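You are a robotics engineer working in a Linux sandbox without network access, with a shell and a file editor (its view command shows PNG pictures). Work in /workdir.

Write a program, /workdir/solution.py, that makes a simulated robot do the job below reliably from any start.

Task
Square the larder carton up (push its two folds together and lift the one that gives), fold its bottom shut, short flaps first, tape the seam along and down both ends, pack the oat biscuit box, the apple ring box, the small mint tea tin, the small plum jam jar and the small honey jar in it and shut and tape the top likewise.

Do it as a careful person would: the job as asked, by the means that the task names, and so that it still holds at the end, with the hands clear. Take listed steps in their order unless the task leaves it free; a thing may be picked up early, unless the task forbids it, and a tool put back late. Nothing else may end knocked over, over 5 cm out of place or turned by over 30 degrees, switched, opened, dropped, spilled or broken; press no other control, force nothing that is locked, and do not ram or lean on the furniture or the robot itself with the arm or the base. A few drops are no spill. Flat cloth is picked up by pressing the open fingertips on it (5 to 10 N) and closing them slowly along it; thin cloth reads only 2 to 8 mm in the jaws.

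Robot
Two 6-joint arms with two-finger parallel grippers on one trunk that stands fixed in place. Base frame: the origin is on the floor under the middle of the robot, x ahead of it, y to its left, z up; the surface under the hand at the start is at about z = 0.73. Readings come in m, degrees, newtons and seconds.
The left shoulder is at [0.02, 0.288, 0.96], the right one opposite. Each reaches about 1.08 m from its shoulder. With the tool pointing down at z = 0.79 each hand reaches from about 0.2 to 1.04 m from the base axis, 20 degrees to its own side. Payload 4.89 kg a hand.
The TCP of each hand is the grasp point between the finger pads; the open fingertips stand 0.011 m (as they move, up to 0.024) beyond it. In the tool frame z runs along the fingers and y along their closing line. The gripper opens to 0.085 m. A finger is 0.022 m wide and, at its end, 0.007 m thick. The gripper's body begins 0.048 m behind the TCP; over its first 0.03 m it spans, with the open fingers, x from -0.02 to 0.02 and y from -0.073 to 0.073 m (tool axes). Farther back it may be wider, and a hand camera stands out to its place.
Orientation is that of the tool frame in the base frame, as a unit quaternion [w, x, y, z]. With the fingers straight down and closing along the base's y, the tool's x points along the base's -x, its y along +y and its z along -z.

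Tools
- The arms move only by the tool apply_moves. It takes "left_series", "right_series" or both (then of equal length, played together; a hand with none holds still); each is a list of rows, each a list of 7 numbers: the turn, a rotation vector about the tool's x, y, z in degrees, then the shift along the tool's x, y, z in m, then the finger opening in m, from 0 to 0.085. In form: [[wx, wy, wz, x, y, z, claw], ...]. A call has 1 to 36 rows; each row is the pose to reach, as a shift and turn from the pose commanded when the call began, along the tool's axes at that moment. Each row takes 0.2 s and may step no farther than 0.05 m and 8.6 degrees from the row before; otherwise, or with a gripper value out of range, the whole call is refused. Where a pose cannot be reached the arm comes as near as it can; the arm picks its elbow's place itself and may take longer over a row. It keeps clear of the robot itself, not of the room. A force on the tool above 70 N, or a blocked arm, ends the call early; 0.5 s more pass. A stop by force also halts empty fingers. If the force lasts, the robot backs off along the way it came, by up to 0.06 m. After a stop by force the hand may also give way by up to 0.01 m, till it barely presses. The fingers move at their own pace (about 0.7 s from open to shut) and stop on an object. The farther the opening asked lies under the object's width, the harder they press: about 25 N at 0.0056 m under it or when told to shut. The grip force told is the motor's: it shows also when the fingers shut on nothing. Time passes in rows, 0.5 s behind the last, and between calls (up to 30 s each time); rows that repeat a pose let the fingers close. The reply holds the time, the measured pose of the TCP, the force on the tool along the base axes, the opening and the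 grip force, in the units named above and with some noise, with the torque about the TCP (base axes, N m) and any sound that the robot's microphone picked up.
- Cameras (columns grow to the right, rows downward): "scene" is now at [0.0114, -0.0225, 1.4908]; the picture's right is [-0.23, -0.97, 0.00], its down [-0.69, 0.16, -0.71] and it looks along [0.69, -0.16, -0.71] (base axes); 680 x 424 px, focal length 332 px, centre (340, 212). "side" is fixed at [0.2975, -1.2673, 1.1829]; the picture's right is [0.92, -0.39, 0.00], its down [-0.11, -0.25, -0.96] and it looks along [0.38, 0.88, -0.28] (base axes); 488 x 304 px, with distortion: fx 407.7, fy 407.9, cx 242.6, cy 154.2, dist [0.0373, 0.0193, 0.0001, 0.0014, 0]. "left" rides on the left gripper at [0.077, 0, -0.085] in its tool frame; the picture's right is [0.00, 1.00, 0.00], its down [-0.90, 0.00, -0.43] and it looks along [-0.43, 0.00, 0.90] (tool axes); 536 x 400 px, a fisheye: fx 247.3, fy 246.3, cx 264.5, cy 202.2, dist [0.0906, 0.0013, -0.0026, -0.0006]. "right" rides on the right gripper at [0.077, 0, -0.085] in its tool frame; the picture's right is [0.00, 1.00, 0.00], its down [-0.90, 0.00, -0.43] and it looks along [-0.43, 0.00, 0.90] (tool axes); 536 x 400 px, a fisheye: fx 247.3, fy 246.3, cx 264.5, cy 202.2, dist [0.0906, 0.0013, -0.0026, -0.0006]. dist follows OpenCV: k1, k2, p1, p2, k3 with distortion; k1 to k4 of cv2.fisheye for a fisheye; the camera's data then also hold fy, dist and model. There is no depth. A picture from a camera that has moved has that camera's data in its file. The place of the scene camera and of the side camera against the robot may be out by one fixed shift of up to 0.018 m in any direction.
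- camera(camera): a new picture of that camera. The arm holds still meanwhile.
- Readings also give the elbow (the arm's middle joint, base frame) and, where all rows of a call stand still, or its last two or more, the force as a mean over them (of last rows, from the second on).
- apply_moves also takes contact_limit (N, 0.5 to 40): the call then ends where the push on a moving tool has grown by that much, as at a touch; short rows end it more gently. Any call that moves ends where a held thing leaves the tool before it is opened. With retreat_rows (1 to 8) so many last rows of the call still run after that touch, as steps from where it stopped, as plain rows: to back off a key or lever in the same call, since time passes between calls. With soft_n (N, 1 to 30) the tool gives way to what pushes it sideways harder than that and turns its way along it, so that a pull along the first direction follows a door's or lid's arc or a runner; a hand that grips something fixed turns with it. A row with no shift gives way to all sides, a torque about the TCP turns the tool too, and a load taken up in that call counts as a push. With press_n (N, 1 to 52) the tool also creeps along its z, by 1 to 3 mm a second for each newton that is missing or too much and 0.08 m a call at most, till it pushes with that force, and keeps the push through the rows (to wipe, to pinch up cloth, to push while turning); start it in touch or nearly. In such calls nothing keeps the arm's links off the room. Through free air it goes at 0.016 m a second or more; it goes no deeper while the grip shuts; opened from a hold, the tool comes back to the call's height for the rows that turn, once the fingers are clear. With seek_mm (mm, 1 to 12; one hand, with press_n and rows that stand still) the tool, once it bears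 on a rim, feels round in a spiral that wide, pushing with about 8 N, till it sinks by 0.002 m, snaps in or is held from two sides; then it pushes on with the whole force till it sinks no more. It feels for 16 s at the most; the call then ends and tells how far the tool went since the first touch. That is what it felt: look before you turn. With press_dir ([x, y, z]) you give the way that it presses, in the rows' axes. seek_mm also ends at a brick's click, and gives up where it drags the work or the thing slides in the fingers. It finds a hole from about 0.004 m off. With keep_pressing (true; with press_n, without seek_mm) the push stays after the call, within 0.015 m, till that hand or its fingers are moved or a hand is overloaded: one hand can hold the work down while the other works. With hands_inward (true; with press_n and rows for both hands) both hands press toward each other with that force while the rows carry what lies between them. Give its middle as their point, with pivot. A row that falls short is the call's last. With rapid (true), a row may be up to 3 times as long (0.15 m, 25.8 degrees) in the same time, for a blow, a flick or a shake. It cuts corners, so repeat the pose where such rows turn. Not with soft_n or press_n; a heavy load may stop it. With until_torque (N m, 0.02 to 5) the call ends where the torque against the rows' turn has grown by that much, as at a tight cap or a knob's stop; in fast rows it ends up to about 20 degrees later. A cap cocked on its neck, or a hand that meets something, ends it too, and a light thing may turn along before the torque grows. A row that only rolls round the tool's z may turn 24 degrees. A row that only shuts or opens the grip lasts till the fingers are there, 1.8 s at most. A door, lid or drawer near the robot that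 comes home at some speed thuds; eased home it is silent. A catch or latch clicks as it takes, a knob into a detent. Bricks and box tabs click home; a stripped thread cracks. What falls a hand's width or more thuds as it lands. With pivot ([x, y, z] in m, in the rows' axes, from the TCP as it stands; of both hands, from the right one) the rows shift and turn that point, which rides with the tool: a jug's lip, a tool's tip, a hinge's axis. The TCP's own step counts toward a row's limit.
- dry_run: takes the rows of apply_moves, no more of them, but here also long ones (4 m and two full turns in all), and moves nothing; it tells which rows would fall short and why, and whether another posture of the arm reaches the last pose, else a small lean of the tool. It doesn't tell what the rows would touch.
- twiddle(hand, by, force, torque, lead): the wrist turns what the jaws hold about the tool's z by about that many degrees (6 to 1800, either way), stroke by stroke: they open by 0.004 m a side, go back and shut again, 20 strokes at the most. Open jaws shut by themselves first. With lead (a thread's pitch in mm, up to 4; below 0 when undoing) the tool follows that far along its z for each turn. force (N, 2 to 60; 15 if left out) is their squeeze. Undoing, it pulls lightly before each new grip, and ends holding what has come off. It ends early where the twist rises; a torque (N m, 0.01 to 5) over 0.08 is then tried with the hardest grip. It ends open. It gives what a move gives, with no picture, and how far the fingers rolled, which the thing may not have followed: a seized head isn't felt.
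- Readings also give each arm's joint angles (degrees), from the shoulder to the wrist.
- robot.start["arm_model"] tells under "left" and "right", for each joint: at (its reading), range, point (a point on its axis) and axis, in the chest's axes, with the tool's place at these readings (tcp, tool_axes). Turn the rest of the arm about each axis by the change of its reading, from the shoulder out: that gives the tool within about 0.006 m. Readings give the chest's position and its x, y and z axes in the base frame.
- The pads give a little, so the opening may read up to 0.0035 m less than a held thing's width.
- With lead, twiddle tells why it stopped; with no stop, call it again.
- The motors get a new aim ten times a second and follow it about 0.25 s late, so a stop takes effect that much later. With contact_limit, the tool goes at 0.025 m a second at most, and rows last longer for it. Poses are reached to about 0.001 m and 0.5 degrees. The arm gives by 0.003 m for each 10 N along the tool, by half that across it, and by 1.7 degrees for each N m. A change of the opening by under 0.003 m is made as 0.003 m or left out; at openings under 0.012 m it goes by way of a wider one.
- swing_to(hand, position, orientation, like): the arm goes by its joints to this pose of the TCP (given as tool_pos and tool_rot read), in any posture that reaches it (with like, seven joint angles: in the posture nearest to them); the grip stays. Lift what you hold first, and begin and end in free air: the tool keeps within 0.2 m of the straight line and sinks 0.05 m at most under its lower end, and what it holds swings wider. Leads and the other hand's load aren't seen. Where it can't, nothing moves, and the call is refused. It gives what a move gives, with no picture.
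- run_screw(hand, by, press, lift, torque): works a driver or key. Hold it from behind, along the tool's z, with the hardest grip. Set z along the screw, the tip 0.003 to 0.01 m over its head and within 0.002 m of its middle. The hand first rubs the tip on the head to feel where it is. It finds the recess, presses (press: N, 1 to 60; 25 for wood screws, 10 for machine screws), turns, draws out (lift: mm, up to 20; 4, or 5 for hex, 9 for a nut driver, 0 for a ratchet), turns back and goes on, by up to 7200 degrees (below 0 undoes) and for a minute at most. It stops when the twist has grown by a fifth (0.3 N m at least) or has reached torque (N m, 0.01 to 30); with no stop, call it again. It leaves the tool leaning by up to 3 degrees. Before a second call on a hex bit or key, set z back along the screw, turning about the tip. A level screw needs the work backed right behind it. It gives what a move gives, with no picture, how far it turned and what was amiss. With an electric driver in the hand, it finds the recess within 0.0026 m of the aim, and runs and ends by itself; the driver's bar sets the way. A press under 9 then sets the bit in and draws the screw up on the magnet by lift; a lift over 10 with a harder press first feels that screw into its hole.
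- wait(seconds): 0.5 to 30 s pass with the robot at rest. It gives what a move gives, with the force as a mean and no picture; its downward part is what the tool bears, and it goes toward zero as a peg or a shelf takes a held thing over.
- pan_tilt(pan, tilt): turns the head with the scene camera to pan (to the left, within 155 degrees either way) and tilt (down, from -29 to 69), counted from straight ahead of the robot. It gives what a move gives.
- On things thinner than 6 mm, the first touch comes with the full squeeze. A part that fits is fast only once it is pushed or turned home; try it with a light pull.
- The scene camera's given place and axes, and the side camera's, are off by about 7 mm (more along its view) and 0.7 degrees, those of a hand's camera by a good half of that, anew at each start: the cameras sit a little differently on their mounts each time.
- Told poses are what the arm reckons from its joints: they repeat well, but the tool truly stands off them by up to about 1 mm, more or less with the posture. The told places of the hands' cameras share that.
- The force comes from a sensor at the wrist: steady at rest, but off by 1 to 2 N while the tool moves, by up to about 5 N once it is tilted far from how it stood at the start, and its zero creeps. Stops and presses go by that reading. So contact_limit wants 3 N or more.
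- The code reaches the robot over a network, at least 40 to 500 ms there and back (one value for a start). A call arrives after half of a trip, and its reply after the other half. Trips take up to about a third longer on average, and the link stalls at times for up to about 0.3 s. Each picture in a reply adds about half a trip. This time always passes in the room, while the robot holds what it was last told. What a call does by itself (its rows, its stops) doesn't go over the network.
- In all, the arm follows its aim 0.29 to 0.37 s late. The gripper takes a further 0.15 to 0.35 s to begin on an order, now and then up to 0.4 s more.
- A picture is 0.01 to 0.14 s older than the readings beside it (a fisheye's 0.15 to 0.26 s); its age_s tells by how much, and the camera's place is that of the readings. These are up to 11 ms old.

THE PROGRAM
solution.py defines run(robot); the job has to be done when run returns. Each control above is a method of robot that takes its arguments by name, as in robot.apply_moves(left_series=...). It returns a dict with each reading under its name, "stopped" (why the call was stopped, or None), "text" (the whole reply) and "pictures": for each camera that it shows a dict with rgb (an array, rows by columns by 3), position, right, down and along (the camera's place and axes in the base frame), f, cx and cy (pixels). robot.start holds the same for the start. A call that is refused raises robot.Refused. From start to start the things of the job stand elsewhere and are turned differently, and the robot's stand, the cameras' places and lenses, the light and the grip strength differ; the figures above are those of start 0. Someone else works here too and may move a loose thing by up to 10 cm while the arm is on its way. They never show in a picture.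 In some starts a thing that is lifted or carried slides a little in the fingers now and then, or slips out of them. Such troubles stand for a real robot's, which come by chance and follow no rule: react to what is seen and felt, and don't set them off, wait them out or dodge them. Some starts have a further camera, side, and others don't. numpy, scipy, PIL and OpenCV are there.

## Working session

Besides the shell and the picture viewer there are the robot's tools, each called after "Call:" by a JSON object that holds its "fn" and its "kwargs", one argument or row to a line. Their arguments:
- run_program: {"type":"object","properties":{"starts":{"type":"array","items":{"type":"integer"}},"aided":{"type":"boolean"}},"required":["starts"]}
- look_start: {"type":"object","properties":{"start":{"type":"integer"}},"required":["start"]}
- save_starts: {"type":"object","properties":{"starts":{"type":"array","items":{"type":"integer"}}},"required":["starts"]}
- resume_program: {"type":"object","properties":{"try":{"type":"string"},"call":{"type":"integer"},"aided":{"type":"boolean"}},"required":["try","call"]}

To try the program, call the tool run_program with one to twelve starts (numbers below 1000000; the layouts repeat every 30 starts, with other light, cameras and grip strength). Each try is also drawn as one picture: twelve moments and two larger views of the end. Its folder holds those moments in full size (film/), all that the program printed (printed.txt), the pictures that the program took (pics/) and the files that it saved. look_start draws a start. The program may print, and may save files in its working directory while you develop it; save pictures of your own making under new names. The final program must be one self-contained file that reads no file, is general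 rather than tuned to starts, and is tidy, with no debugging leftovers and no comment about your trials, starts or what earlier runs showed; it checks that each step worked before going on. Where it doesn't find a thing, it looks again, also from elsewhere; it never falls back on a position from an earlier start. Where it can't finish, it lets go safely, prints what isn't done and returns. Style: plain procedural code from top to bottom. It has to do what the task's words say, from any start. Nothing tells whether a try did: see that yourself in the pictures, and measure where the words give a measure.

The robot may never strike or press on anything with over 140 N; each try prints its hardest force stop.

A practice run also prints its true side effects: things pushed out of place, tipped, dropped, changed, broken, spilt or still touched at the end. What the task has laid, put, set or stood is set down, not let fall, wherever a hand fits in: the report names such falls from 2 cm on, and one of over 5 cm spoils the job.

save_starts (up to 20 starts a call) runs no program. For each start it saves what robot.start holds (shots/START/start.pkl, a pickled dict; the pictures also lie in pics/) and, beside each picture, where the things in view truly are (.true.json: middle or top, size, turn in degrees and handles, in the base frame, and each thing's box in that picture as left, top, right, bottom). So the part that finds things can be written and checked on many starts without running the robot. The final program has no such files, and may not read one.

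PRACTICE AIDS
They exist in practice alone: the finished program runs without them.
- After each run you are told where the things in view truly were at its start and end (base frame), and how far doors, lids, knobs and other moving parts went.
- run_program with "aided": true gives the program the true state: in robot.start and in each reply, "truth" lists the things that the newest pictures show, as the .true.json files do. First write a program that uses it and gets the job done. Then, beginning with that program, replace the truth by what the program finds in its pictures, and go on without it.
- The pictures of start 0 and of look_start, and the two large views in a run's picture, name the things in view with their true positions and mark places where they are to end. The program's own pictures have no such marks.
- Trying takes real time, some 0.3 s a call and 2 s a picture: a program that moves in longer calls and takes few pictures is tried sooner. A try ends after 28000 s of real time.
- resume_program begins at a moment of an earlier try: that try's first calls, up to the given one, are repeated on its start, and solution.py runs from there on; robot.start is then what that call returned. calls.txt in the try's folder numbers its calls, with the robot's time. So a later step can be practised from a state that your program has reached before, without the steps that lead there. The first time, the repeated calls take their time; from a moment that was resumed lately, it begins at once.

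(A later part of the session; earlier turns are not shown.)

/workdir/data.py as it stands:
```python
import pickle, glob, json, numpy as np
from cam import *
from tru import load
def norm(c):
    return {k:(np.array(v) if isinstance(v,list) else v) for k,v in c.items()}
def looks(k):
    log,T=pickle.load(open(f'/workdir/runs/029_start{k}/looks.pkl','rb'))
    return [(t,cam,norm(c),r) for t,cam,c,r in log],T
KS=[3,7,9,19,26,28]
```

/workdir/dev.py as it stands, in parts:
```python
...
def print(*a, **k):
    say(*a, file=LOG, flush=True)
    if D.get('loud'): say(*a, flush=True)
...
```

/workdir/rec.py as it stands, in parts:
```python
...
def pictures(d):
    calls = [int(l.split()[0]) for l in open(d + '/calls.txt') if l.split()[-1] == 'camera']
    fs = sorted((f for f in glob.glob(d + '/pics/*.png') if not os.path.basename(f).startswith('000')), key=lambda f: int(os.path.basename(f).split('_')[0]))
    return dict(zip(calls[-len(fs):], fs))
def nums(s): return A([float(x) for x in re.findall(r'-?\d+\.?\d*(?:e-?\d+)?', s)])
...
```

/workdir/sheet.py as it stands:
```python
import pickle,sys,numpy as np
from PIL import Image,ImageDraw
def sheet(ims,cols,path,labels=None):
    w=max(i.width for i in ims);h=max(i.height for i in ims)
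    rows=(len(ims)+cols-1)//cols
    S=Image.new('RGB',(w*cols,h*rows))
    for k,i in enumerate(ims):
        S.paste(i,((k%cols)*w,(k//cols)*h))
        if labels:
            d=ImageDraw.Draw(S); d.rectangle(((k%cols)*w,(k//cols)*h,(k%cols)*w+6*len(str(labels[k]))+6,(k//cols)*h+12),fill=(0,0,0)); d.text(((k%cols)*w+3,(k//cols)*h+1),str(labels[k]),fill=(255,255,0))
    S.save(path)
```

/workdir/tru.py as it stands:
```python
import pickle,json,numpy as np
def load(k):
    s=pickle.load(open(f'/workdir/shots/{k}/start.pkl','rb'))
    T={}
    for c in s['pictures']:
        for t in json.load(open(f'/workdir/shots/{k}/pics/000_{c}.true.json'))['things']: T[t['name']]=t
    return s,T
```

Call:
{"fn": "run_program", "kwargs": {
  "starts": [2,18,19],
  "aided": true
}}

```text
start 2: the program ran to its end; ended at 782 s after 254 calls; force stops 0; side effects: small mint tea tin was let fall 3 cm into its place; picture: runs/061_start2/film.png
truly, at the start (base frame, m): larder carton middle [0.769, -0.195, 0.732], turned -85.0 degrees; oat biscuit box middle [0.866, 0.141, 0.761], turned 29.0 degrees; larder carton inside top [0.725, -0.199, 0.808], turned -85.0 degrees; apple ring box middle [0.803, 0.21, 0.765], turned 29.0 degrees; small mint tea tin middle [0.774, 0.092, 0.774], turned 29.0 degrees; small plum jam jar middle [0.83, 0.019, 0.771], turned 29.0 degrees; small honey jar middle [0.914, 0.065, 0.771], turned 29.0 degrees; larder carton front bottom flap middle [0.681, -0.203, 0.732], turned to 0.0 degrees (shut 90.0, open 0.0); larder carton left bottom flap middle [0.682, -0.167, 0.738], turned to 0.0 degrees (shut 90.0, open 0.0); larder carton back bottom flap middle [0.695, -0.352, 0.741], turned to 0.0 degrees (shut 90.0, open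 0.0); larder carton left wall middle [0.766, -0.16, 0.738], turned to 2.0 degrees (shut 90.0, open 0.0); larder carton back wall middle [0.783, -0.344, 0.741], turned to 178.0 degrees (shut 90.0, open 0.0); larder goods board middle [0.829, 0.121, 0.735], turned 29.0 degrees; larder carton left top flap middle [0.851, -0.152, 0.738], turned to 0.0 degrees (shut 90.0, open 0.0); larder carton front top flap middle [0.858, -0.186, 0.732], turned to 0.0 degrees (shut 90.0, open 0.0); larder carton back top flap middle [0.872, -0.336, 0.741], turned to 0.0 degrees (shut 90.0, open 0.0)
truly, at the end (base frame, m): larder carton middle [0.754, -0.327, 0.782], turned -63.0 degrees; oat biscuit box middle [0.721, -0.014, 0.754], turned 30.0 degrees; larder carton inside top [0.686, -0.362, 0.738], turned -63.0 degrees; apple ring box middle [0.803, 0.21, 0.765], turned 29.0 degrees; small mint tea tin middle [0.718, -0.432, 0.763], turned 27.0 degrees; small plum jam jar middle [0.83, 0.019, 0.771], turned 29.0 degrees; small honey jar middle [0.914, 0.065, 0.771], turned 29.0 degrees; larder goods board middle [0.829, 0.121, 0.735], turned 29.0 degrees; leaflet middle [1.206, -0.182, 0.863], turned -98.0 degrees; larder carton left top flap middle [0.636, -0.263, 0.867], turned to -0.8 degrees (shut 90.0, open 0.0); larder carton front top flap middle [0.753, -0.328, 0.871], turned to 1.4 degrees (shut 90.0, open 0.0)
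truly, parts that move: larder carton front bottom flap turns from 90 (shut) to 0 (open) degrees: 0 at the start, 0 to 90.3 on the way, 90.2 at the end; larder carton left bottom flap turns from 90 (shut) to 0 (open) degrees: 0 at the start, 0 to 133.8 on the way, 89.9 at the end; larder carton back bottom flap turns from 90 (shut) to 0 (open) degrees: 0 at the start, -7.7 to 90.3 on the way, 90.2 at the end; larder carton left wall turns from 90 (shut) to 0 (open) degrees: 2 at the start, 2 to 135 on the way, 88.9 at the end; larder carton back wall turns from 90 (shut) to 0 (open) degrees: 178 at the start, 45 to 178 on the way, 91.1 at the end; larder carton left top flap turns from 90 (shut) to 0 (open) degrees: 0 at the start, -0.8 to 0 on the way, -0.8 at the end; larder carton front top flap turns from 90 (shut) to 0 (open) degrees: 0 at the start, 0 to 5.2 on the way, 1.4 at the end; larder carton back top flap turns from 90 (shut) to 0 (open) degrees: 0 at the start, -7.4 to 1.2 on the way, -0.2 at the end
#210 honey jar: the honey jar is no longer where it was

start 18: the program ran to its end; ended at 886 s after 264 calls; force stops 0; side effects: lp oats broken; picture: runs/061_start18/film.png
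truly, at the start (base frame, m): larder carton middle [0.791, -0.215, 0.732], turned -60.0 degrees; oat biscuit box middle [0.775, 0.129, 0.761], turned 69.0 degrees; larder carton inside top [0.752, -0.237, 0.808], turned -60.0 degrees; apple ring box middle [0.683, 0.14, 0.765], turned 69.0 degrees; small mint tea tin middle [0.738, 0.032, 0.774], turned 69.0 degrees; small plum jam jar middle [0.827, 0.013, 0.771], turned 69.0 degrees; small honey jar middle [0.861, 0.102, 0.771], turned 69.0 degrees; larder carton left bottom flap middle [0.7, -0.227, 0.738], turned to 0.0 degrees (shut 90.0, open 0.0); larder carton front bottom flap middle [0.714, -0.259, 0.732], turned to 0.0 degrees (shut 90.0, open 0.0); larder carton left wall middle [0.773, -0.185, 0.738], turned to 2.0 degrees (shut 90.0, open 0.0); larder goods board middle [0.76, 0.089, 0.735], turned 69.0 degrees; larder carton back bottom flap middle [0.789, -0.389, 0.741], turned to 0.0 degrees (shut 90.0, open 0.0); larder carton right bottom flap middle [0.81, -0.418, 0.734], turned to -0.0 degrees (shut 90.0, open 0.0); larder carton left top flap middle [0.846, -0.142, 0.738], turned to 0.0 degrees (shut 90.0, open 0.0); larder carton back wall middle [0.866, -0.345, 0.741], turned to 178.0 degrees (shut 90.0, open 0.0); larder carton front top flap middle [0.867, -0.17, 0.732], turned to 0.0 degrees (shut 90.0, open 0.0)
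truly, at the end (base frame, m): larder carton middle [0.795, -0.202, 0.782], turned -46.0 degrees; oat biscuit box middle [0.658, -0.059, 0.753], turned 71.0 degrees; larder carton inside top [0.74, -0.256, 0.738], turned -46.0 degrees; apple ring box middle [0.665, -0.423, 0.752], turned 70.0 degrees; small mint tea tin middle [0.738, 0.032, 0.774], turned 69.0 degrees; small plum jam jar middle [0.827, 0.013, 0.771], turned 69.0 degrees; small honey jar middle [0.861, 0.102, 0.771], turned 69.0 degrees; larder goods board middle [0.76, 0.089, 0.735], turned 69.0 degrees; larder carton front top flap middle [0.79, -0.208, 0.87], turned to 12.1 degrees (shut 90.0, open 0.0); larder carton left top flap middle [0.663, -0.177, 0.867], turned to 0.0 degrees (shut 90.0, open 0.0); larder carton left wall middle [0.663, -0.177, 0.782], turned to 89.1 degrees (shut 90.0, open 0.0); larder carton left bottom flap middle [0.69, -0.203, 0.736], turned to 89.8 degrees (shut 90.0, open 0.0); larder carton front bottom flap middle [0.768, -0.229, 0.732], turned to 90.2 degrees (shut 90.0, open 0.0)
truly, parts that move: larder carton left bottom flap turns from 90 (shut) to 0 (open) degrees: 0 at the start, 0 to 119.3 on the way, 89.8 at the end; larder carton front bottom flap turns from 90 (shut) to 0 (open) degrees: 0 at the start, 0 to 90.3 on the way, 90.2 at the end; larder carton left wall turns from 90 (shut) to 0 (open) degrees: 2 at the start, 2 to 135 on the way, 89.1 at the end; larder carton back bottom flap turns from 90 (shut) to 0 (open) degrees: 0 at the start, -7 to 90.3 on the way, 90.2 at the end; larder carton right bottom flap turns from 90 (shut) to 0 (open) degrees: -0 at the start, -0 to 118.5 on the way, 89.8 at the end; larder carton left top flap turns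 from 90 (shut) to 0 (open) degrees: 0 at the start, 0 to 0 on the way, 0 at the end; larder carton back wall turns from 90 (shut) to 0 (open) degrees: 178 at the start, 45 to 178 on the way, 90.9 at the end; larder carton front top flap turns from 90 (shut) to 0 (open) degrees: 0 at the start, 0 to 27.1 on the way, 12.1 at the end
#214 mint tea tin: stopped in row 7 (right hand): the arm was blocked (forearm on something outside); the com
#221 honey jar: stopped in row 6 (right hand): the arm was blocked (forearm on something outside); the com

start 19: the program ran to its end; ended at 967 s after 294 calls; force stops 0; side effects: none; picture: runs/061_start19/film.png
truly, at the start (base frame, m): larder carton middle [0.715, -0.219, 0.732], turned -65.0 degrees; oat biscuit box middle [0.898, 0.099, 0.761], turned -9.0 degrees; larder carton inside top [0.674, -0.238, 0.808], turned -65.0 degrees; apple ring box middle [0.89, 0.192, 0.765], turned -9.0 degrees; small mint tea tin middle [0.795, 0.115, 0.774], turned -9.0 degrees; small plum jam jar middle [0.796, 0.024, 0.771], turned -9.0 degrees; small honey jar middle [0.891, 0.01, 0.771], turned -9.0 degrees; larder carton back bottom flap middle [0.697, -0.392, 0.741], turned to 0.0 degrees (shut 90.0, open 0.0); larder carton right bottom flap middle [0.716, -0.423, 0.734], turned to -0.0 degrees (shut 90.0, open 0.0); larder carton back wall middle [0.778, -0.355, 0.741], turned to 178.0 degrees (shut 90.0, open 0.0); larder carton right wall middle [0.793, -0.387, 0.734], turned to 2.0 degrees (shut 90.0, open 0.0); larder carton front bottom flap middle [0.634, -0.256, 0.732], turned to 0.0 degrees (shut 90.0, open 0.0); larder carton left bottom flap middle [0.623, -0.223, 0.738], turned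 to 0.0 degrees (shut 90.0, open 0.0); blue tape gun middle [0.757, -0.596, 0.759], turned 1.0 degrees; larder carton back top flap middle [0.859, -0.318, 0.741], turned to 0.0 degrees (shut 90.0, open 0.0); larder carton right top flap middle [0.87, -0.351, 0.734], turned to -0.0 degrees (shut 90.0, open 0.0)
truly, at the end (base frame, m): larder carton middle [0.664, -0.392, 0.783], turned -113.0 degrees; oat biscuit box middle [0.699, 0.16, 0.755], turned -10.0 degrees; larder carton inside top [0.593, -0.362, 0.738], turned -113.0 degrees; apple ring box middle [0.657, -0.033, 0.752], turned -8.0 degrees; small mint tea tin middle [0.68, -0.477, 0.755], turned -13.0 degrees; small plum jam jar middle [0.724, -0.243, 0.756], turned -116.0 degrees; small honey jar middle [0.696, -0.739, 0.756], turned -74.0 degrees; blue tape gun middle [0.756, -0.596, 0.759], turned 1.0 degrees; larder carton front top flap middle [0.662, -0.391, 0.871], turned to 1.4 degrees (shut 90.0, open 0.0); larder carton right top flap middle [0.549, -0.466, 0.867], turned to 0.0 degrees (shut 90.0, open 0.0); larder carton right wall middle [0.549, -0.466, 0.782], turned to 89.3 degrees (shut 90.0, open 0.0); larder carton right bottom flap middle [0.564, -0.43, 0.735], turned to 89.9 degrees (shut 90.0, open 0.0); larder carton front bottom flap middle [0.629, -0.377, 0.732], turned to 90.2 degrees (shut 90.0, open 0.0); larder carton back top flap middle [0.521, -0.334, 0.871], turned to -0.0 degrees (shut 90.0, open 0.0)
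truly, parts that move: larder carton back bottom flap turns from 90 (shut) to 0 (open) degrees: 0 at the start, -6.5 to 90.3 on the way, 90.2 at the end; larder carton right bottom flap turns from 90 (shut) to 0 (open) degrees: -0 at the start, -0 to 112.8 on the way, 89.9 at the end; larder carton back wall turns from 90 (shut) to 0 (open) degrees: 178 at the start, 45 to 178 on the way, 90.7 at the end; larder carton right wall turns from 90 (shut) to 0 (open) degrees: 2 at the start, 2 to 135 on the way, 89.3 at the end; larder carton front bottom flap turns from 90 (shut) to 0 (open) degrees: 0 at the start, 0 to 90.3 on the way, 90.2 at the end; larder carton left bottom flap turns from 90 (shut) to 0 (open) degrees: 0 at the start, 0 to 128.9 on the way, 89.9 at the end; larder carton back top flap turns from 90 (shut) to 0 (open) degrees: 0 at the start, -4.8 to 2.1 on the way, -0 at the end; larder carton right top flap turns from 90 (shut) to 0 (open) degrees: -0 at the start, -0 to -0 on the way, 0 at the end
#24 square the carton up: the carton had to be pushed clear of its neighbours first
#241 plum jam jar: it slipped out of the fingers
```

```bash
cd /workdir; for k in 2 18 19; do echo == $k; grep -c arrived runs/061_start$k/log.txt; grep arrived runs/061_start$k/log.txt | python -c "
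import sys, rec, numpy as np
v = np.array([rec.nums(l.split('arrived:')[1].split('heard')[0])[:6] for l in sys.stdin])
print('pos err', np.percentile(np.linalg.norm(v[:, :3], axis=1), [50, 90, 100]).round(2), 'rot', np.percentile(np.linalg.norm(v[:, 3:], axis=1), [50, 90, 100]).round(2))"; done; sed -n '/== pack the oat/,$p' runs/061_start18/log.txt | grep -v arrived | cut -c1-200 | head -50
```

```text
== 2
59
pos err [0.9  2.17 6.53] rot [0.23 0.44 0.83]
== 18
59
pos err [0.92 1.67 2.24] rot [0.25 0.44 0.63]
== 19
68
pos err [0.89 1.87 2.71] rot [0.24 0.42 0.66]
== pack the oat biscuit box (call 183, 657s, cpu 33)
  #185 660s carton: [0.7379 -0.2577 -45.3] 0.8973 
     truth bbf=90 btf=-0 bw=91 ftf=1 ltf=0 lw=89 rbf=90 rtf=-0 rw=89 [0.792, -0.203, 0.782] -45.0 90
  #187 666s goods: {apple:((0.6851 0.1407 68.7) 0.01 0.96), plum :((0.8273 0.013 -0.6956) 0.01 1.0), oat b:((0.7762 0.1284 69.3) 0.01 1.0), mint :((0.7395 0.0331 -21.0) 0.01 1.0), honey:((0.8619 0.101
  #191 684s close look: oat biscuit box [0.7752 0.1287 69.2] [-0.0009 0.0003 -0.1661] 0.9676 0.01 
     truth oat biscuit box [0.775, 0.129, 0.761] 69.0
  #194 692s grip: 0.0458 14.0 
     moved  biscuit box by [-0.117 -0.188 -0.008] to [0.658, -0.059, 0.753] 71.0 90
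  #201 715s close look: apple ring box [0.6829 0.1404 68.8] [-0.0022 -0.0003 0.0185] 0.9407 0.01 
     truth apple ring box [0.683, 0.14, 0.765] 69.0
  #204 722s grip: 0.0441 27.5 
     moved ple ring box by [-0.018 -0.563 -0.013] to [0.665, -0.423, 0.752] 70.0 90
  #212 750s close look: mint tea tin [0.7379 0.0331 -21.1] [-0.0015 0 -0.0961] 1.0 0.01 
     truth small mint tea tin [0.738, 0.032, 0.774] 69.0
  #214 STOP stopped in row 7 (right hand): the arm was blocked (forearm on something outside); the commanded pose is now the measured one
FAILED at #214 mint tea tin: Failed('stopped in row 7 (right hand): the arm was blocked (forearm on something outside); the commanded pose is now the measured one') @lay:28 pick:1208 move:216 play:206
     truth bbf=90 btf=0 bw=91 fbf=90 ftf=1 lbf=90 ltf=0 lw=89 [0.793, -0.204, 0.782] -45.0 90
no way plum jam jar
  #219 766s close look: honey jar [0.8611 0.1027 14.6] [-0.0008 0.0013 3.3] 0.8157 0.01 
     truth small honey jar [0.861, 0.102, 0.771] 69.0
  #221 STOP stopped in row 6 (right hand): the arm was blocked (forearm on something outside); the commanded pose is now the measured one
FAILED at #221 honey jar: Failed('stopped in row 6 (right hand): the arm was blocked (forearm on something outside); the commanded pose is now the measured one') @lay:28 pick:1208 move:216 play:206
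     moved arder carton by [0.005 0.005 0] to [0.798, -0.199, 0.782] -45.0 82
     truth bbf=90 fbf=90 ftf=22 lbf=90 ltf=0 lw=89 rbf=90 rtf=-0 [0.798, -0.199, 0.782] -45.0 82
== laid (call 225, 781s, cpu 40)
     moved lue tape gun by [0.223 -0.327 -0.373] to [0.756, -0.584, 0.759] 7.0 0
```

View /workdir/runs/061_start18/film.png

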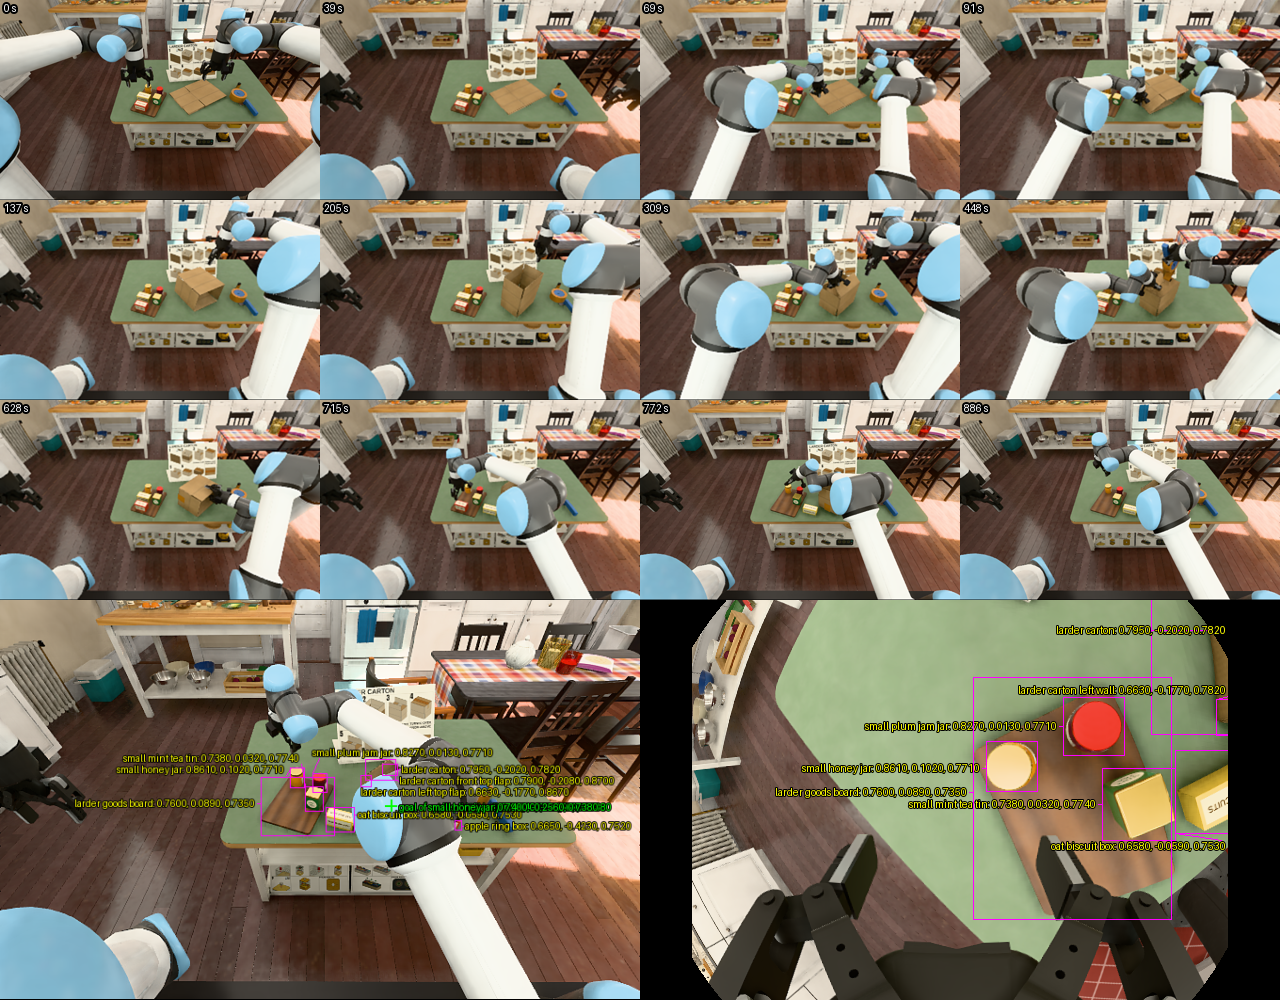

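```bash
cd /workdir; for d in runs/05[3457]_start* runs/061*; do echo $d $(grep -A4 'close look: oat' $d/log.txt | grep -o 'grip: .*' | cut -c6-19 | tr '\n' '|') ' apple' $(grep -A4 'close look: apple' $d/log.txt | grep -o 'grip: .*' | cut -c6-19| tr '\n' '|') ' mint' $(grep -A4 'close look: mint' $d/log.txt | grep -o 'grip: .*' | cut -c6-19| tr '\n' '|' | cut -c1-28); done | grep '|' | cut -c6-; python - <<'E'
import pickle
for k in (2, 18, 19):
    log, m, c = pickle.load(open(f'runs/061_start{k}/laid.pkl', 'rb'))
    for p, t in log[:2]:
        for x in (t['things'] if isinstance(t, dict) else t):
            if x['name'].startswith(('oat', 'apple')): print(k, x)
E
```

```text
053_start2 0.0462 19.2 |  apple 0.0439 33.6 |  mint 0.0507 34.6 |
053_start4 0.0469 15.2 |  apple 0.0445 20.2 |  mint 0.0507 23.9 |
053_start5 0.0481 23.1 |  apple 0.0443 23.3 |  mint 0.0508 30.0 | 0.0508 30.7 |
053_start6 0.0464 16.6 | 0.0464 16.6 |  apple 0.0442 25.5 | 0.0442 25.2 |  mint 0.0509 33.7 | 0.0512 34.1 |
053_start8 0.0484 11.8 | 0.0484 11.8 |  apple 0.0444 15.5 |  mint 0.0508 19.5 |
053_start9 0.0459 13.6 | 0.0459 14.1 |  apple 0.0441 24.4 |  mint 0.0507 31.3 |
054_start10 0.0469 18.9 | 0.0465 15.7 |  apple 0.0439 25.2 | 0.0446 27.2 | 0.0446 24.7 |  mint 0.0508 29.0 |
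054_start12 0.0484 20.6 |  apple 0.0444 26.4 |  mint 0.0508 26.4 |
054_start13 0.0464 17.4 |  apple 0.044 29.0 |  mint 0.0512 29.9 |
054_start14 0.048 16.2 |  apple 0.0444 21.6 |  mint 0.0508 22.4 |
054_start15 0.0474 16.9 |  apple 0.0444 26.7 |  mint 0.0511 27.2 |
054_start16 0.046 18.9 |  apple 0.0441 33.0 | 0.0441 32.7 |  mint 0.0507 43.2 |
055_start17 0.0455 19.5 |  apple 0.0439 36.4 |  mint 0.0508 41.9 | 0.0511 41.6 |
055_start18 0.0458 13.9 |  apple 0.0441 27.8 |  mint 0.0508 28.4 |
055_start22 0.048 13.0 | 0.0477 11.4 |  apple 0.0443 17.9 | 0.0443 17.9 |  mint 0.0512 20.4 |
055_start24 0.0464 13.8 |  apple 0.044 22.2 |  mint 0.0508 25.7 |
055_start25 0.0484 12.0 |  apple 0.0444 16.5 | 0.0444 15.4 |  mint 0.0508 19.4 |
055_start26 0.0456 19.5 |  apple 0.0432 26.5 |  mint 0.0509 42.4 | 0.0509 41.6 |
055_start27 0.0489 12.6 | 0.0483 12.3 |  apple 0.0443 16.3 | 0.0443 16.6 |  mint 0.0508 20.7 |
057_start1 0.0459 16.2 |  apple 0.044 30.0 | 0.044 29.6 |  mint 0.0432 0.1 | 0.0508 39.2 |
057_start11  apple  mint 0.0509 32.2 |
057_start2 0.0469 19.9 |  apple 0.0439 33.2 |  mint 0.0507 34.2 |
057_start20 0.048 15.3 | 0.048 15.3 |  apple 0.0445 19.9 |  mint 0.0509 25.3 | 0.0512 25.4 |
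057_start21 0.0465 22.6 | 0.0465 22.8 |  apple 0.0439 38.0 | 0.0439 38.2 |  mint 0.0508 39.9 | 0.0508 40.2 |
057_start23 0.048 20.4 | 0.0424 0 |  apple  mint
057_start28 0.0484 13.5 |  apple 0.0444 13.5 |  mint 0.0512 18.0 |
057_start29 0.0474 14.2 |  apple 0.0445 21.7 |  mint 0.0509 22.6 | 0.0509 22.5 |
057_start3 0.0456 13.6 | 0.046 13.2 |  apple 0.0444 23.4 | 0.044 24.0 |  mint 0.0508 24.1 | 0.044 1.1 | 0
057_start7 0.0471 15.6 |  apple 0.0443 17.8 |  mint 0.0508 23.0 |
057_start9 0.0459 14.4 | 0.0459 14.0 |  apple 0.0444 24.0 | 0.0444 24.1 |  mint 0.0507 31.6 |
061_start18 0.0458 14.0 |  apple 0.0441 27.5 |  mint
061_start19 0.0477 15.2 |  apple 0.0443 21.7 |  mint 0.0508 27.1 |
061_start2 0.0469 18.8 |  apple  mint 0.0507 39.0 |
2 {'name': 'oat biscuit box', 'centre': [0.721, -0.014, 0.754], 'size': [0.095, 0.05, 0.042], 'yaw': 30.0, 'tilt': 90, 'foot_top_z': [0.729, 0.779]}
2 {'name': 'apple ring box', 'centre': [0.803, 0.21, 0.765], 'size': [0.085, 0.045, 0.05], 'yaw': 29.0, 'tilt': 0, 'foot_top_z': [0.74, 0.79]}
2 {'name': 'oat biscuit box', 'centre': [0.721, -0.014, 0.754], 'size': [0.095, 0.05, 0.042], 'yaw': 30.0, 'tilt': 90, 'foot_top_z': [0.729, 0.779]}
2 {'name': 'apple ring box', 'centre': [0.803, 0.21, 0.765], 'size': [0.085, 0.045, 0.05], 'yaw': 29.0, 'tilt': 0, 'foot_top_z': [0.74, 0.79]}
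18 {'name': 'oat biscuit box', 'centre': [0.658, -0.059, 0.753], 'size': [0.095, 0.05, 0.042], 'yaw': 71.0, 'tilt': 90, 'foot_top_z': [0.728, 0.778]}
18 {'name': 'apple ring box', 'centre': [0.665, -0.423, 0.752], 'size': [0.085, 0.045, 0.05], 'yaw': 70.0, 'tilt': 90, 'foot_top_z': [0.73, 0.775]}
18 {'name': 'oat biscuit box', 'centre': [0.658, -0.059, 0.753], 'size': [0.095, 0.05, 0.042], 'yaw': 71.0, 'tilt': 90, 'foot_top_z': [0.728, 0.778]}
18 {'name': 'apple ring box', 'centre': [0.665, -0.423, 0.752], 'size': [0.085, 0.045, 0.05], 'yaw': 70.0, 'tilt': 90, 'foot_top_z': [0.73, 0.775]}
19 {'name': 'oat biscuit box', 'centre': [0.699, 0.16, 0.755], 'size': [0.095, 0.05, 0.042], 'yaw': -10.0, 'tilt': 90, 'foot_top_z': [0.73, 0.78]}
19 {'name': 'apple ring box', 'centre': [0.657, -0.033, 0.752], 'size': [0.085, 0.045, 0.05], 'yaw': -8.0, 'tilt': 90, 'foot_top_z': [0.73, 0.775]}
19 {'name': 'oat biscuit box', 'centre': [0.699, 0.16, 0.755], 'size': [0.095, 0.05, 0.042], 'yaw': -10.0, 'tilt': 90, 'foot_top_z': [0.73, 0.78]}
19 {'name': 'apple ring box', 'centre': [0.657, -0.033, 0.752], 'size': [0.085, 0.045, 0.05], 'yaw': -8.0, 'tilt': 90, 'foot_top_z': [0.73, 0.775]}
```

```bash
cd /workdir; python - <<'E'
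import pickle, sheet
from PIL import Image
ims = []
log, m, c = pickle.load(open(f'runs/061_start19/laid.pkl', 'rb'))
ims = [Image.fromarray(log[i][0]['rgb']) for i in (0, 3, 4, 7, 8)]
log, m, c = pickle.load(open(f'runs/061_start2/laid.pkl', 'rb'))
ims += [Image.fromarray(log[i][0]['rgb']) for i in (4,)]
sheet.sheet(ims, 3, '/tmp/v.png')
E
sed -n '/== pack the oat/,$p' runs/061_start19/log.txt | grep -E 'moved|FAILED|==' | cut -c1-150
```

```text
== pack the oat biscuit box (call 196, 679s, cpu 32)
     moved  biscuit box by [-0.199 0.061 -0.006] to [0.699, 0.16, 0.755] -10.0 90
     moved ple ring box by [-0.233 -0.225 -0.013] to [0.657, -0.033, 0.752] -8.0 90
     moved arder carton by [-0.108 -0.175 0.001] to [0.673, -0.377, 0.783] -109.0 90
     moved mint tea tin by [-0.115 -0.592 -0.019] to [0.68, -0.477, 0.755] -13.0 90
FAILED at #241 plum jam jar: Failed('it slipped out of the fingers') @lay:29 set_down:1225 travel:250 move:216 play:209
     moved plum jam jar by [-0.051 -0.222 -0.015] to [0.745, -0.198, 0.756] 64.0 90
     moved arder carton by [-0.009 -0.015 0] to [0.664, -0.392, 0.783] -113.0 90
     moved plum jam jar by [-0.03 -0.062 0] to [0.715, -0.26, 0.756] -116.0 90
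     moved plum jam jar by [0.008 0.016 0] to [0.723, -0.244, 0.756] -116.0 90
== laid (call 255, 856s, cpu 39)
     moved ll honey jar by [-0.195 -0.749 -0.015] to [0.696, -0.739, 0.756] -74.0 90
     moved lue tape gun by [0.246 -0.338 -0.37] to [0.756, -0.596, 0.759] 1.0 0
```

View /tmp/v.png

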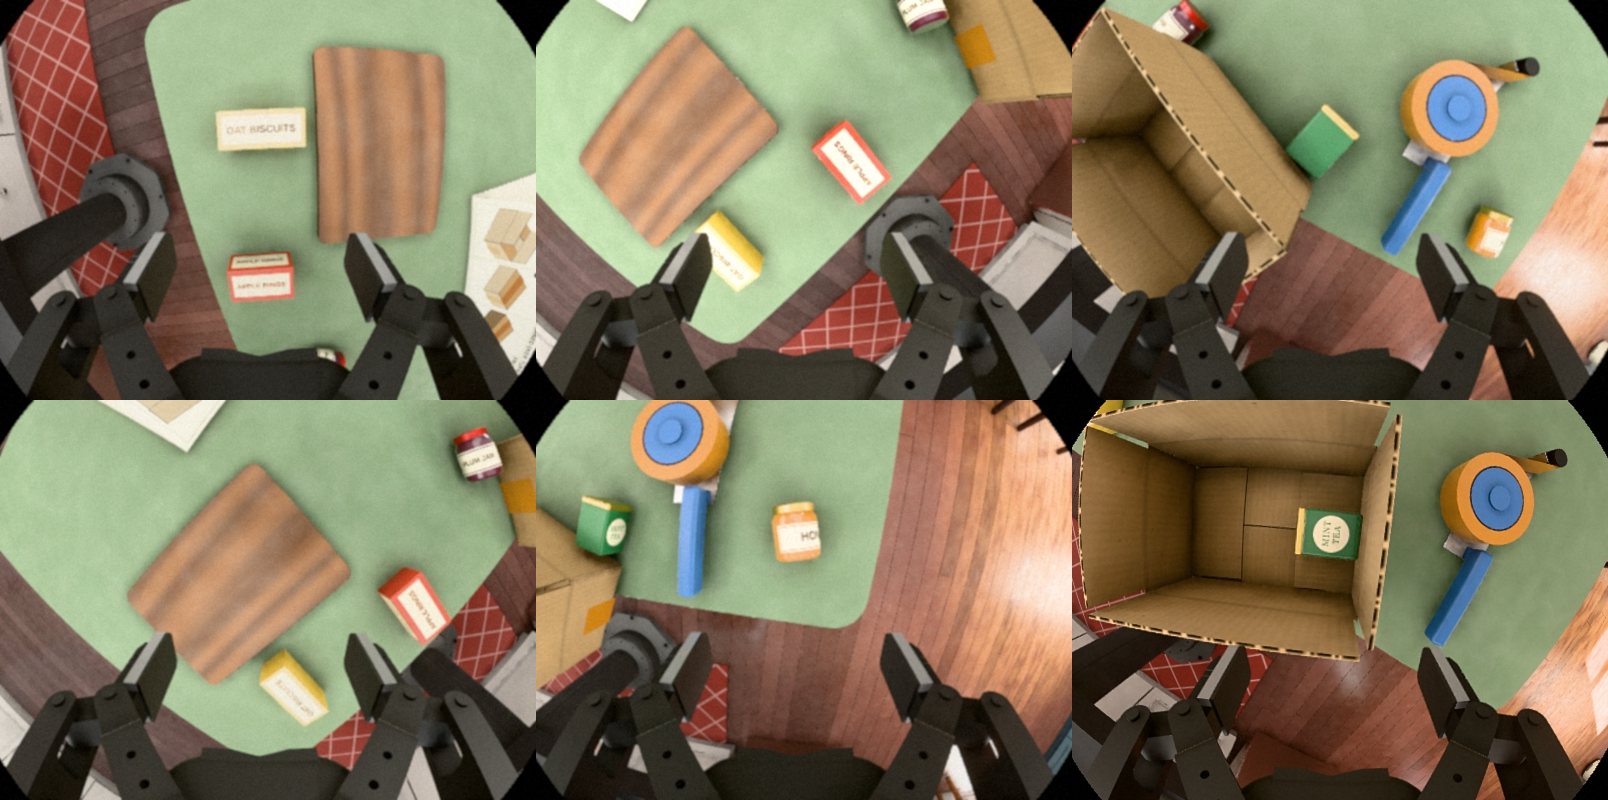

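```bash
cd /workdir; cat > t_col.py <<'E'
import pickle, numpy as np, cv2, rec, glob, main as M
from PIL import Image
A = np.array
def rbl(p):
    rgb = np.log(cv2.GaussianBlur(p['rgb'].astype(np.float32), (0, 0), 0.7) + 4)
    red, blue, light = rgb[..., 0] - rgb[..., 1], rgb[..., 2] - rgb[..., 1], rgb[..., 1]
    green = (red < 0.02) & (red > -0.3) & (blue < -0.12) & (blue > -0.45) & (light > 3.6)
    u = [np.median(l[green]) for l in (red, blue, light)]
    return np.dstack([red - u[0], blue - u[1], light - u[2]])
if __name__ == '__main__':
    log, m, c = pickle.load(open('runs/061_start19/laid.pkl', 'rb'))
    def show(name, I, pts): print(name, *[I[y-1:y+2, x-1:x+2].mean((0, 1)).round(2) for x, y in pts])
    I = rbl(log[0][0]); show('wood', I, [(380, 100), (350, 150), (400, 200), (365, 120)])
    I = rbl(log[4][0]); show('tin', I, [(252, 145), (245, 170)]); show('shadow', I, [(205, 100), (160, 70)]); show('card', I, [(150, 110), (80, 200)])
    I = rbl(log[7][0]); show('plum lid, body, label', I, [(472, 35), (477, 44), (482, 72), (476, 52)])
    I = rbl(log[8][0]); show('honey lid, body, label', I, [(260, 107), (260, 120), (262, 155), (255, 138)]); show('tin side', I, [(55, 125), (65, 110)])
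    I = rbl({'rgb': A(Image.open(rec.pictures('runs/057_start3')[272]).convert('RGB'))})
    show('3: tin', I, [(270, 200), (320, 245)]); show('wood', I, [(100, 250), (60, 300), (150, 280)]); show('plum', I, [(45, 180), (15, 180)]); show('honey', I, [(22, 235)])
    I = rbl({'rgb': A(Image.open(rec.pictures('runs/057_start3')[269]).convert('RGB'))})
    show('3: honey, plum', I, [(247, 75), (247, 68), (303, 115)]); show('wood', I, [(200, 200), (230, 150), (250, 220), (180, 150)])
    I = rbl({'rgb': A(Image.open(rec.pictures('runs/057_start7')[280]).convert('RGB'))})
    show('7: honey', I, [(311, 125)]); show('wood', I, [(270, 115), (240, 20), (300, 160), (165, 40)])
E
python t_col.py
```

```text
wood [ 0.4  -0.03 -0.29] [ 0.42 -0.04 -0.29] [ 0.44 -0.08 -0.29] [ 0.4  -0.   -0.39]
tin [-0.42 -0.14 -0.06] [-0.49 -0.19 -0.29]
shadow [ 0.01 -0.04 -0.32] [-0.01 -0.12 -0.57]
card [ 0.34 -0.15 -0.19] [ 0.39 -0.34 -0.65]
plum lid, body, label [ 1.25  0.08 -0.91] [ 0.29  0.25 -0.19] [ 0.29  0.22 -0.14] [0.17 0.16 0.24]
honey lid, body, label [ 0.27 -0.14  0.18] [0.37 0.02 0.07] [ 0.42 -0.08  0.02] [0.15 0.18 0.31]
tin side [-0.22 -0.06 -0.  ] [-0.13 -0.09  0.02]
3: tin [-0.67 -0.27 -0.11] [-0.98 -0.4  -0.25]
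wood [ 0.4   0.03 -0.29] [ 0.41 -0.01 -0.14] [ 0.16  0.19 -0.34]
plum [ 1.49  0.7  -2.11] [ 0.63  0.26 -0.03]
honey [ 0.63 -2.54 -0.37]
3: honey, plum [ 0.62 -2.7  -0.43] [ 0.61 -2.77 -0.26] [ 2.06  1.2  -2.63]
wood [ 0.46 -0.1  -0.34] [ 0.45 -0.07 -0.38] [ 0.5  -0.15 -0.59] [ 0.41 -0.01 -0.4 ]
7: honey [0.23 0.03 0.02]
wood [ 0.4  -0.03 -0.56] [ 0.76 -0.54 -1.15] [ 0.43 -0.04 -0.59] [ 0.4  -0.04 -0.27]
```

```bash
cd /workdir; python - <<'E'
import sheet
from PIL import Image
sheet.sheet([Image.open(f'shots/{k}/pics/000_scene.png') for k in (7, 26)] + [Image.open('runs/057_start28/pics/' + __import__('rec').pictures('runs/057_start28')[248].split('/')[-1])], 2, '/tmp/v.png')
E
sed -n 90,200p fake.py; cat fakeall.sh; grep -E "FAILED|carton:|==" runs/057_start7/log.txt | cut -c1-140 | sed -n 5,32p
```

```text
M.fit_carton = fit_carton
for nm in ('fold_short_flaps', 'fold_long_flaps'):
    def wrap(*a, f=getattr(M, nm)):
        W['folds'][W['step']] = W['folds'].get(W['step'], 0) + 1
        f(*a)
    setattr(M, nm, wrap)
tm0 = M.table_map
def table_map(view):
    t = tm0(view)
    if W.get('step', '').startswith('pack'):
        f = C[W['k']][0]; l = (t['grid'] - [*f[:2], 0]) @ M.rot(UP, f[2])
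        t['bare'] = t['bare'] | ((np.abs(l[..., 0] - 0.074) < 0.21) & (np.abs(l[..., 1]) < 0.15) & t['top'])
        c = S['carton']
        for share in np.linspace(0, 0.18 / 0.76, 8):
            l = (t['grid'] + share * (view['eye'] - t['grid']) - [*c[:2], 0]) @ M.rot(UP, c[2])
            t['bare'] &= ~((np.abs(l[..., 0]) < 0.116) & (np.abs(l[..., 1]) < 0.082))
    return t
M.table_map = table_map
M.calibrate0 = M.calibrate
def find_goods(view, names, near, span):
    if span < 0.1: W['goods'][names[0]] = (A(near), 0, 1)
    return {n: W['goods'][n] for n in names}
M.find_goods = find_goods
pick0 = M.pick
def pick(hand, name, *a):
    W['goods'].pop(name, None); W['log'].append(f'{name[:3]}:{hand[0]}')
    return pick0(hand, name, *a)
M.pick = pick
def job(k, tol=0.005, only=None):
    s, T = load(k); W.update(k=k, folds={}, out={}, q={}, step='survey', tol=tol, time=0, log=[])
    W['view'] = M.develop(norm(s['pictures']['scene'])); W['table'] = M.table_map(W['view'])
    W['goods'] = {n: (A([*t['centre'][:2], t['yaw']]), 0.01, 1) for n in M.GOODS for m, t in T.items() if m.endswith(n) and 'goal' not in m}
    S.clear(); S.update({'put down': {}, 'heard': '', 'tabs': set(), 'push': 43, 'shoves': [], 'gun offset': np.zeros(3), 'robot': None, 'reply': dict(s), 'laden': [], 'scene shift': np.zeros(3), 'mount': {c: np.zeros(6) for c in ('scene', 'left', 'right')}})
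    for h in M.BASE:
        w, x, y, z = s[h + '_tool_rot']; S[h] = A(s[h + '_tool_pos']), M.Rotation.from_quat([x, y, z, w]).as_matrix(), 0.085
    S['gun'] = C[k][1]
    M.find_on_table = lambda name, *a: (M.park('left', 'right'), C[k][0] if 'carton' in name else C[k][1])[1]
    M.agreement = lambda *a: 1.0
    errs = []
    import time; t0 = time.process_time()
    for name, step in M.STEPS:
        W['step'] = name
        try: step()
        except M.Failed as e:
            errs.append(f'{name}: {e} @' + ' '.join(f'{f.name}:{f.lineno}' for f in traceback.extract_tb(e.__traceback__)[2:-1]))
            if name.startswith('stand'): S['carton'] = S['work']
    print(f"--- {k} work {S['work'].round(2)} t={W['time']:.0f} cpu={time.process_time() - t0:.0f}", len(W['log']))
    for e in errs: print('    !!', e)
    for key, (v, line) in W['out'].items():
        if not (key[0].startswith('pack') and key[-1] == 'carton' and v > -0.001) and not errs and key[0] != 'tape the top': print('      ', *key, f'{v * 1000:.0f}', line)
if __name__ == '__main__':
    for k in map(int, sys.argv[1:]) if sys.argv[1:] else range(30): job(k)
#!/bin/sh
seq 0 29 | xargs -P 2 -n 3 python3 fake.py > /tmp/fake.txt 2>&1
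python3 - <<'E'
import re
t=open('/tmp/fake.txt').read()
b=sorted(re.split(r'(?m)^(?=--- )',t)[1:], key=lambda x:int(x.split()[1]))
print(re.sub(r' +',' ',''.join(x if x.count('\n')>1 else x.replace('\n',' ') for x in b).replace('-45. ','').replace('work ',''))[:7000])
E
== stand it bottom up (call 41, 126s, cpu 8)
  #43 129s carton: [0.857 -0.365 -95.4 86.3] 0.7055 
  #54 165s carton: [0.8926 -0.3458 -44.8 8.0] 0.745 
== fold the bottom shut (call 54, 165s, cpu 9)
  #56 168s carton: [0.8925 -0.344 -44.7 8.2 -2.1 0.5306 0.7816 -1.5] 0.754 
  #67 224s carton: [0.8971 -0.341 -45.4 3.4 69.7 62.4 2.9 -7.1] 0.7788 
  #87 309s carton: [0.8975 -0.3357 -48.1 2.2 91.7 90.7 43.9 48.2] 0.8949 
== tape the bottom (call 87, 309s, cpu 32)
  #89 318s carton: [0.8979 -0.3357 -48.2 43.8 47.8] 0.8686 
  #95 346s carton: [0.8992 -0.3362 -48.9] 0.8196 
== gun in hand (call 102, 371s, cpu 36)
FAILED at #123 tape the bottom: Failed('the left hand cannot reach') @tape:1128 tape_seam:1102 lay_strip:1076 hold_beside_seam:968 first_in_
  #139 478s carton: [0.8959 -0.3292 -49.1 88.3 91.9] 0.4345 
  #141 487s carton: [0.8968 -0.3277 -48.8 90.1 89.2] 0.6587 
  #147 516s carton: [0.8953 -0.3301 -48.8] 0.7905 
== gun in hand (call 154, 540s, cpu 43)
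FAILED at #173 tape the bottom: Failed('the left hand cannot reach') @tape:1128 tape_seam:1102 lay_strip:1076 hold_beside_seam:968 first_in_
  #190 644s carton: [0.8906 -0.3252 -48.6 96.3 96.2] 0.6912 
  #196 673s carton: [0.8917 -0.3262 -48.5] 0.7832 
== gun in hand (call 203, 696s, cpu 47)
  #249 835s carton: [0.8913 -0.3252 -48.7] 0.6938 
== tip the carton over (call 250, 835s, cpu 49)
  #252 838s carton: [0.8913 -0.3246 -48.8] 0.6417 
  #262 878s carton: [0.8777 -0.3377 -49.1 90.4] 0.8707 
== stand it top up (call 262, 878s, cpu 50)
  #264 880s carton: [0.857 -0.3134 -49.2 78.1] 0.9468 
  #276 925s carton: [0.8798 -0.33 -44.7 -0.3036] 0.8665 
== pack the oat biscuit box (call 276, 925s, cpu 52)
```

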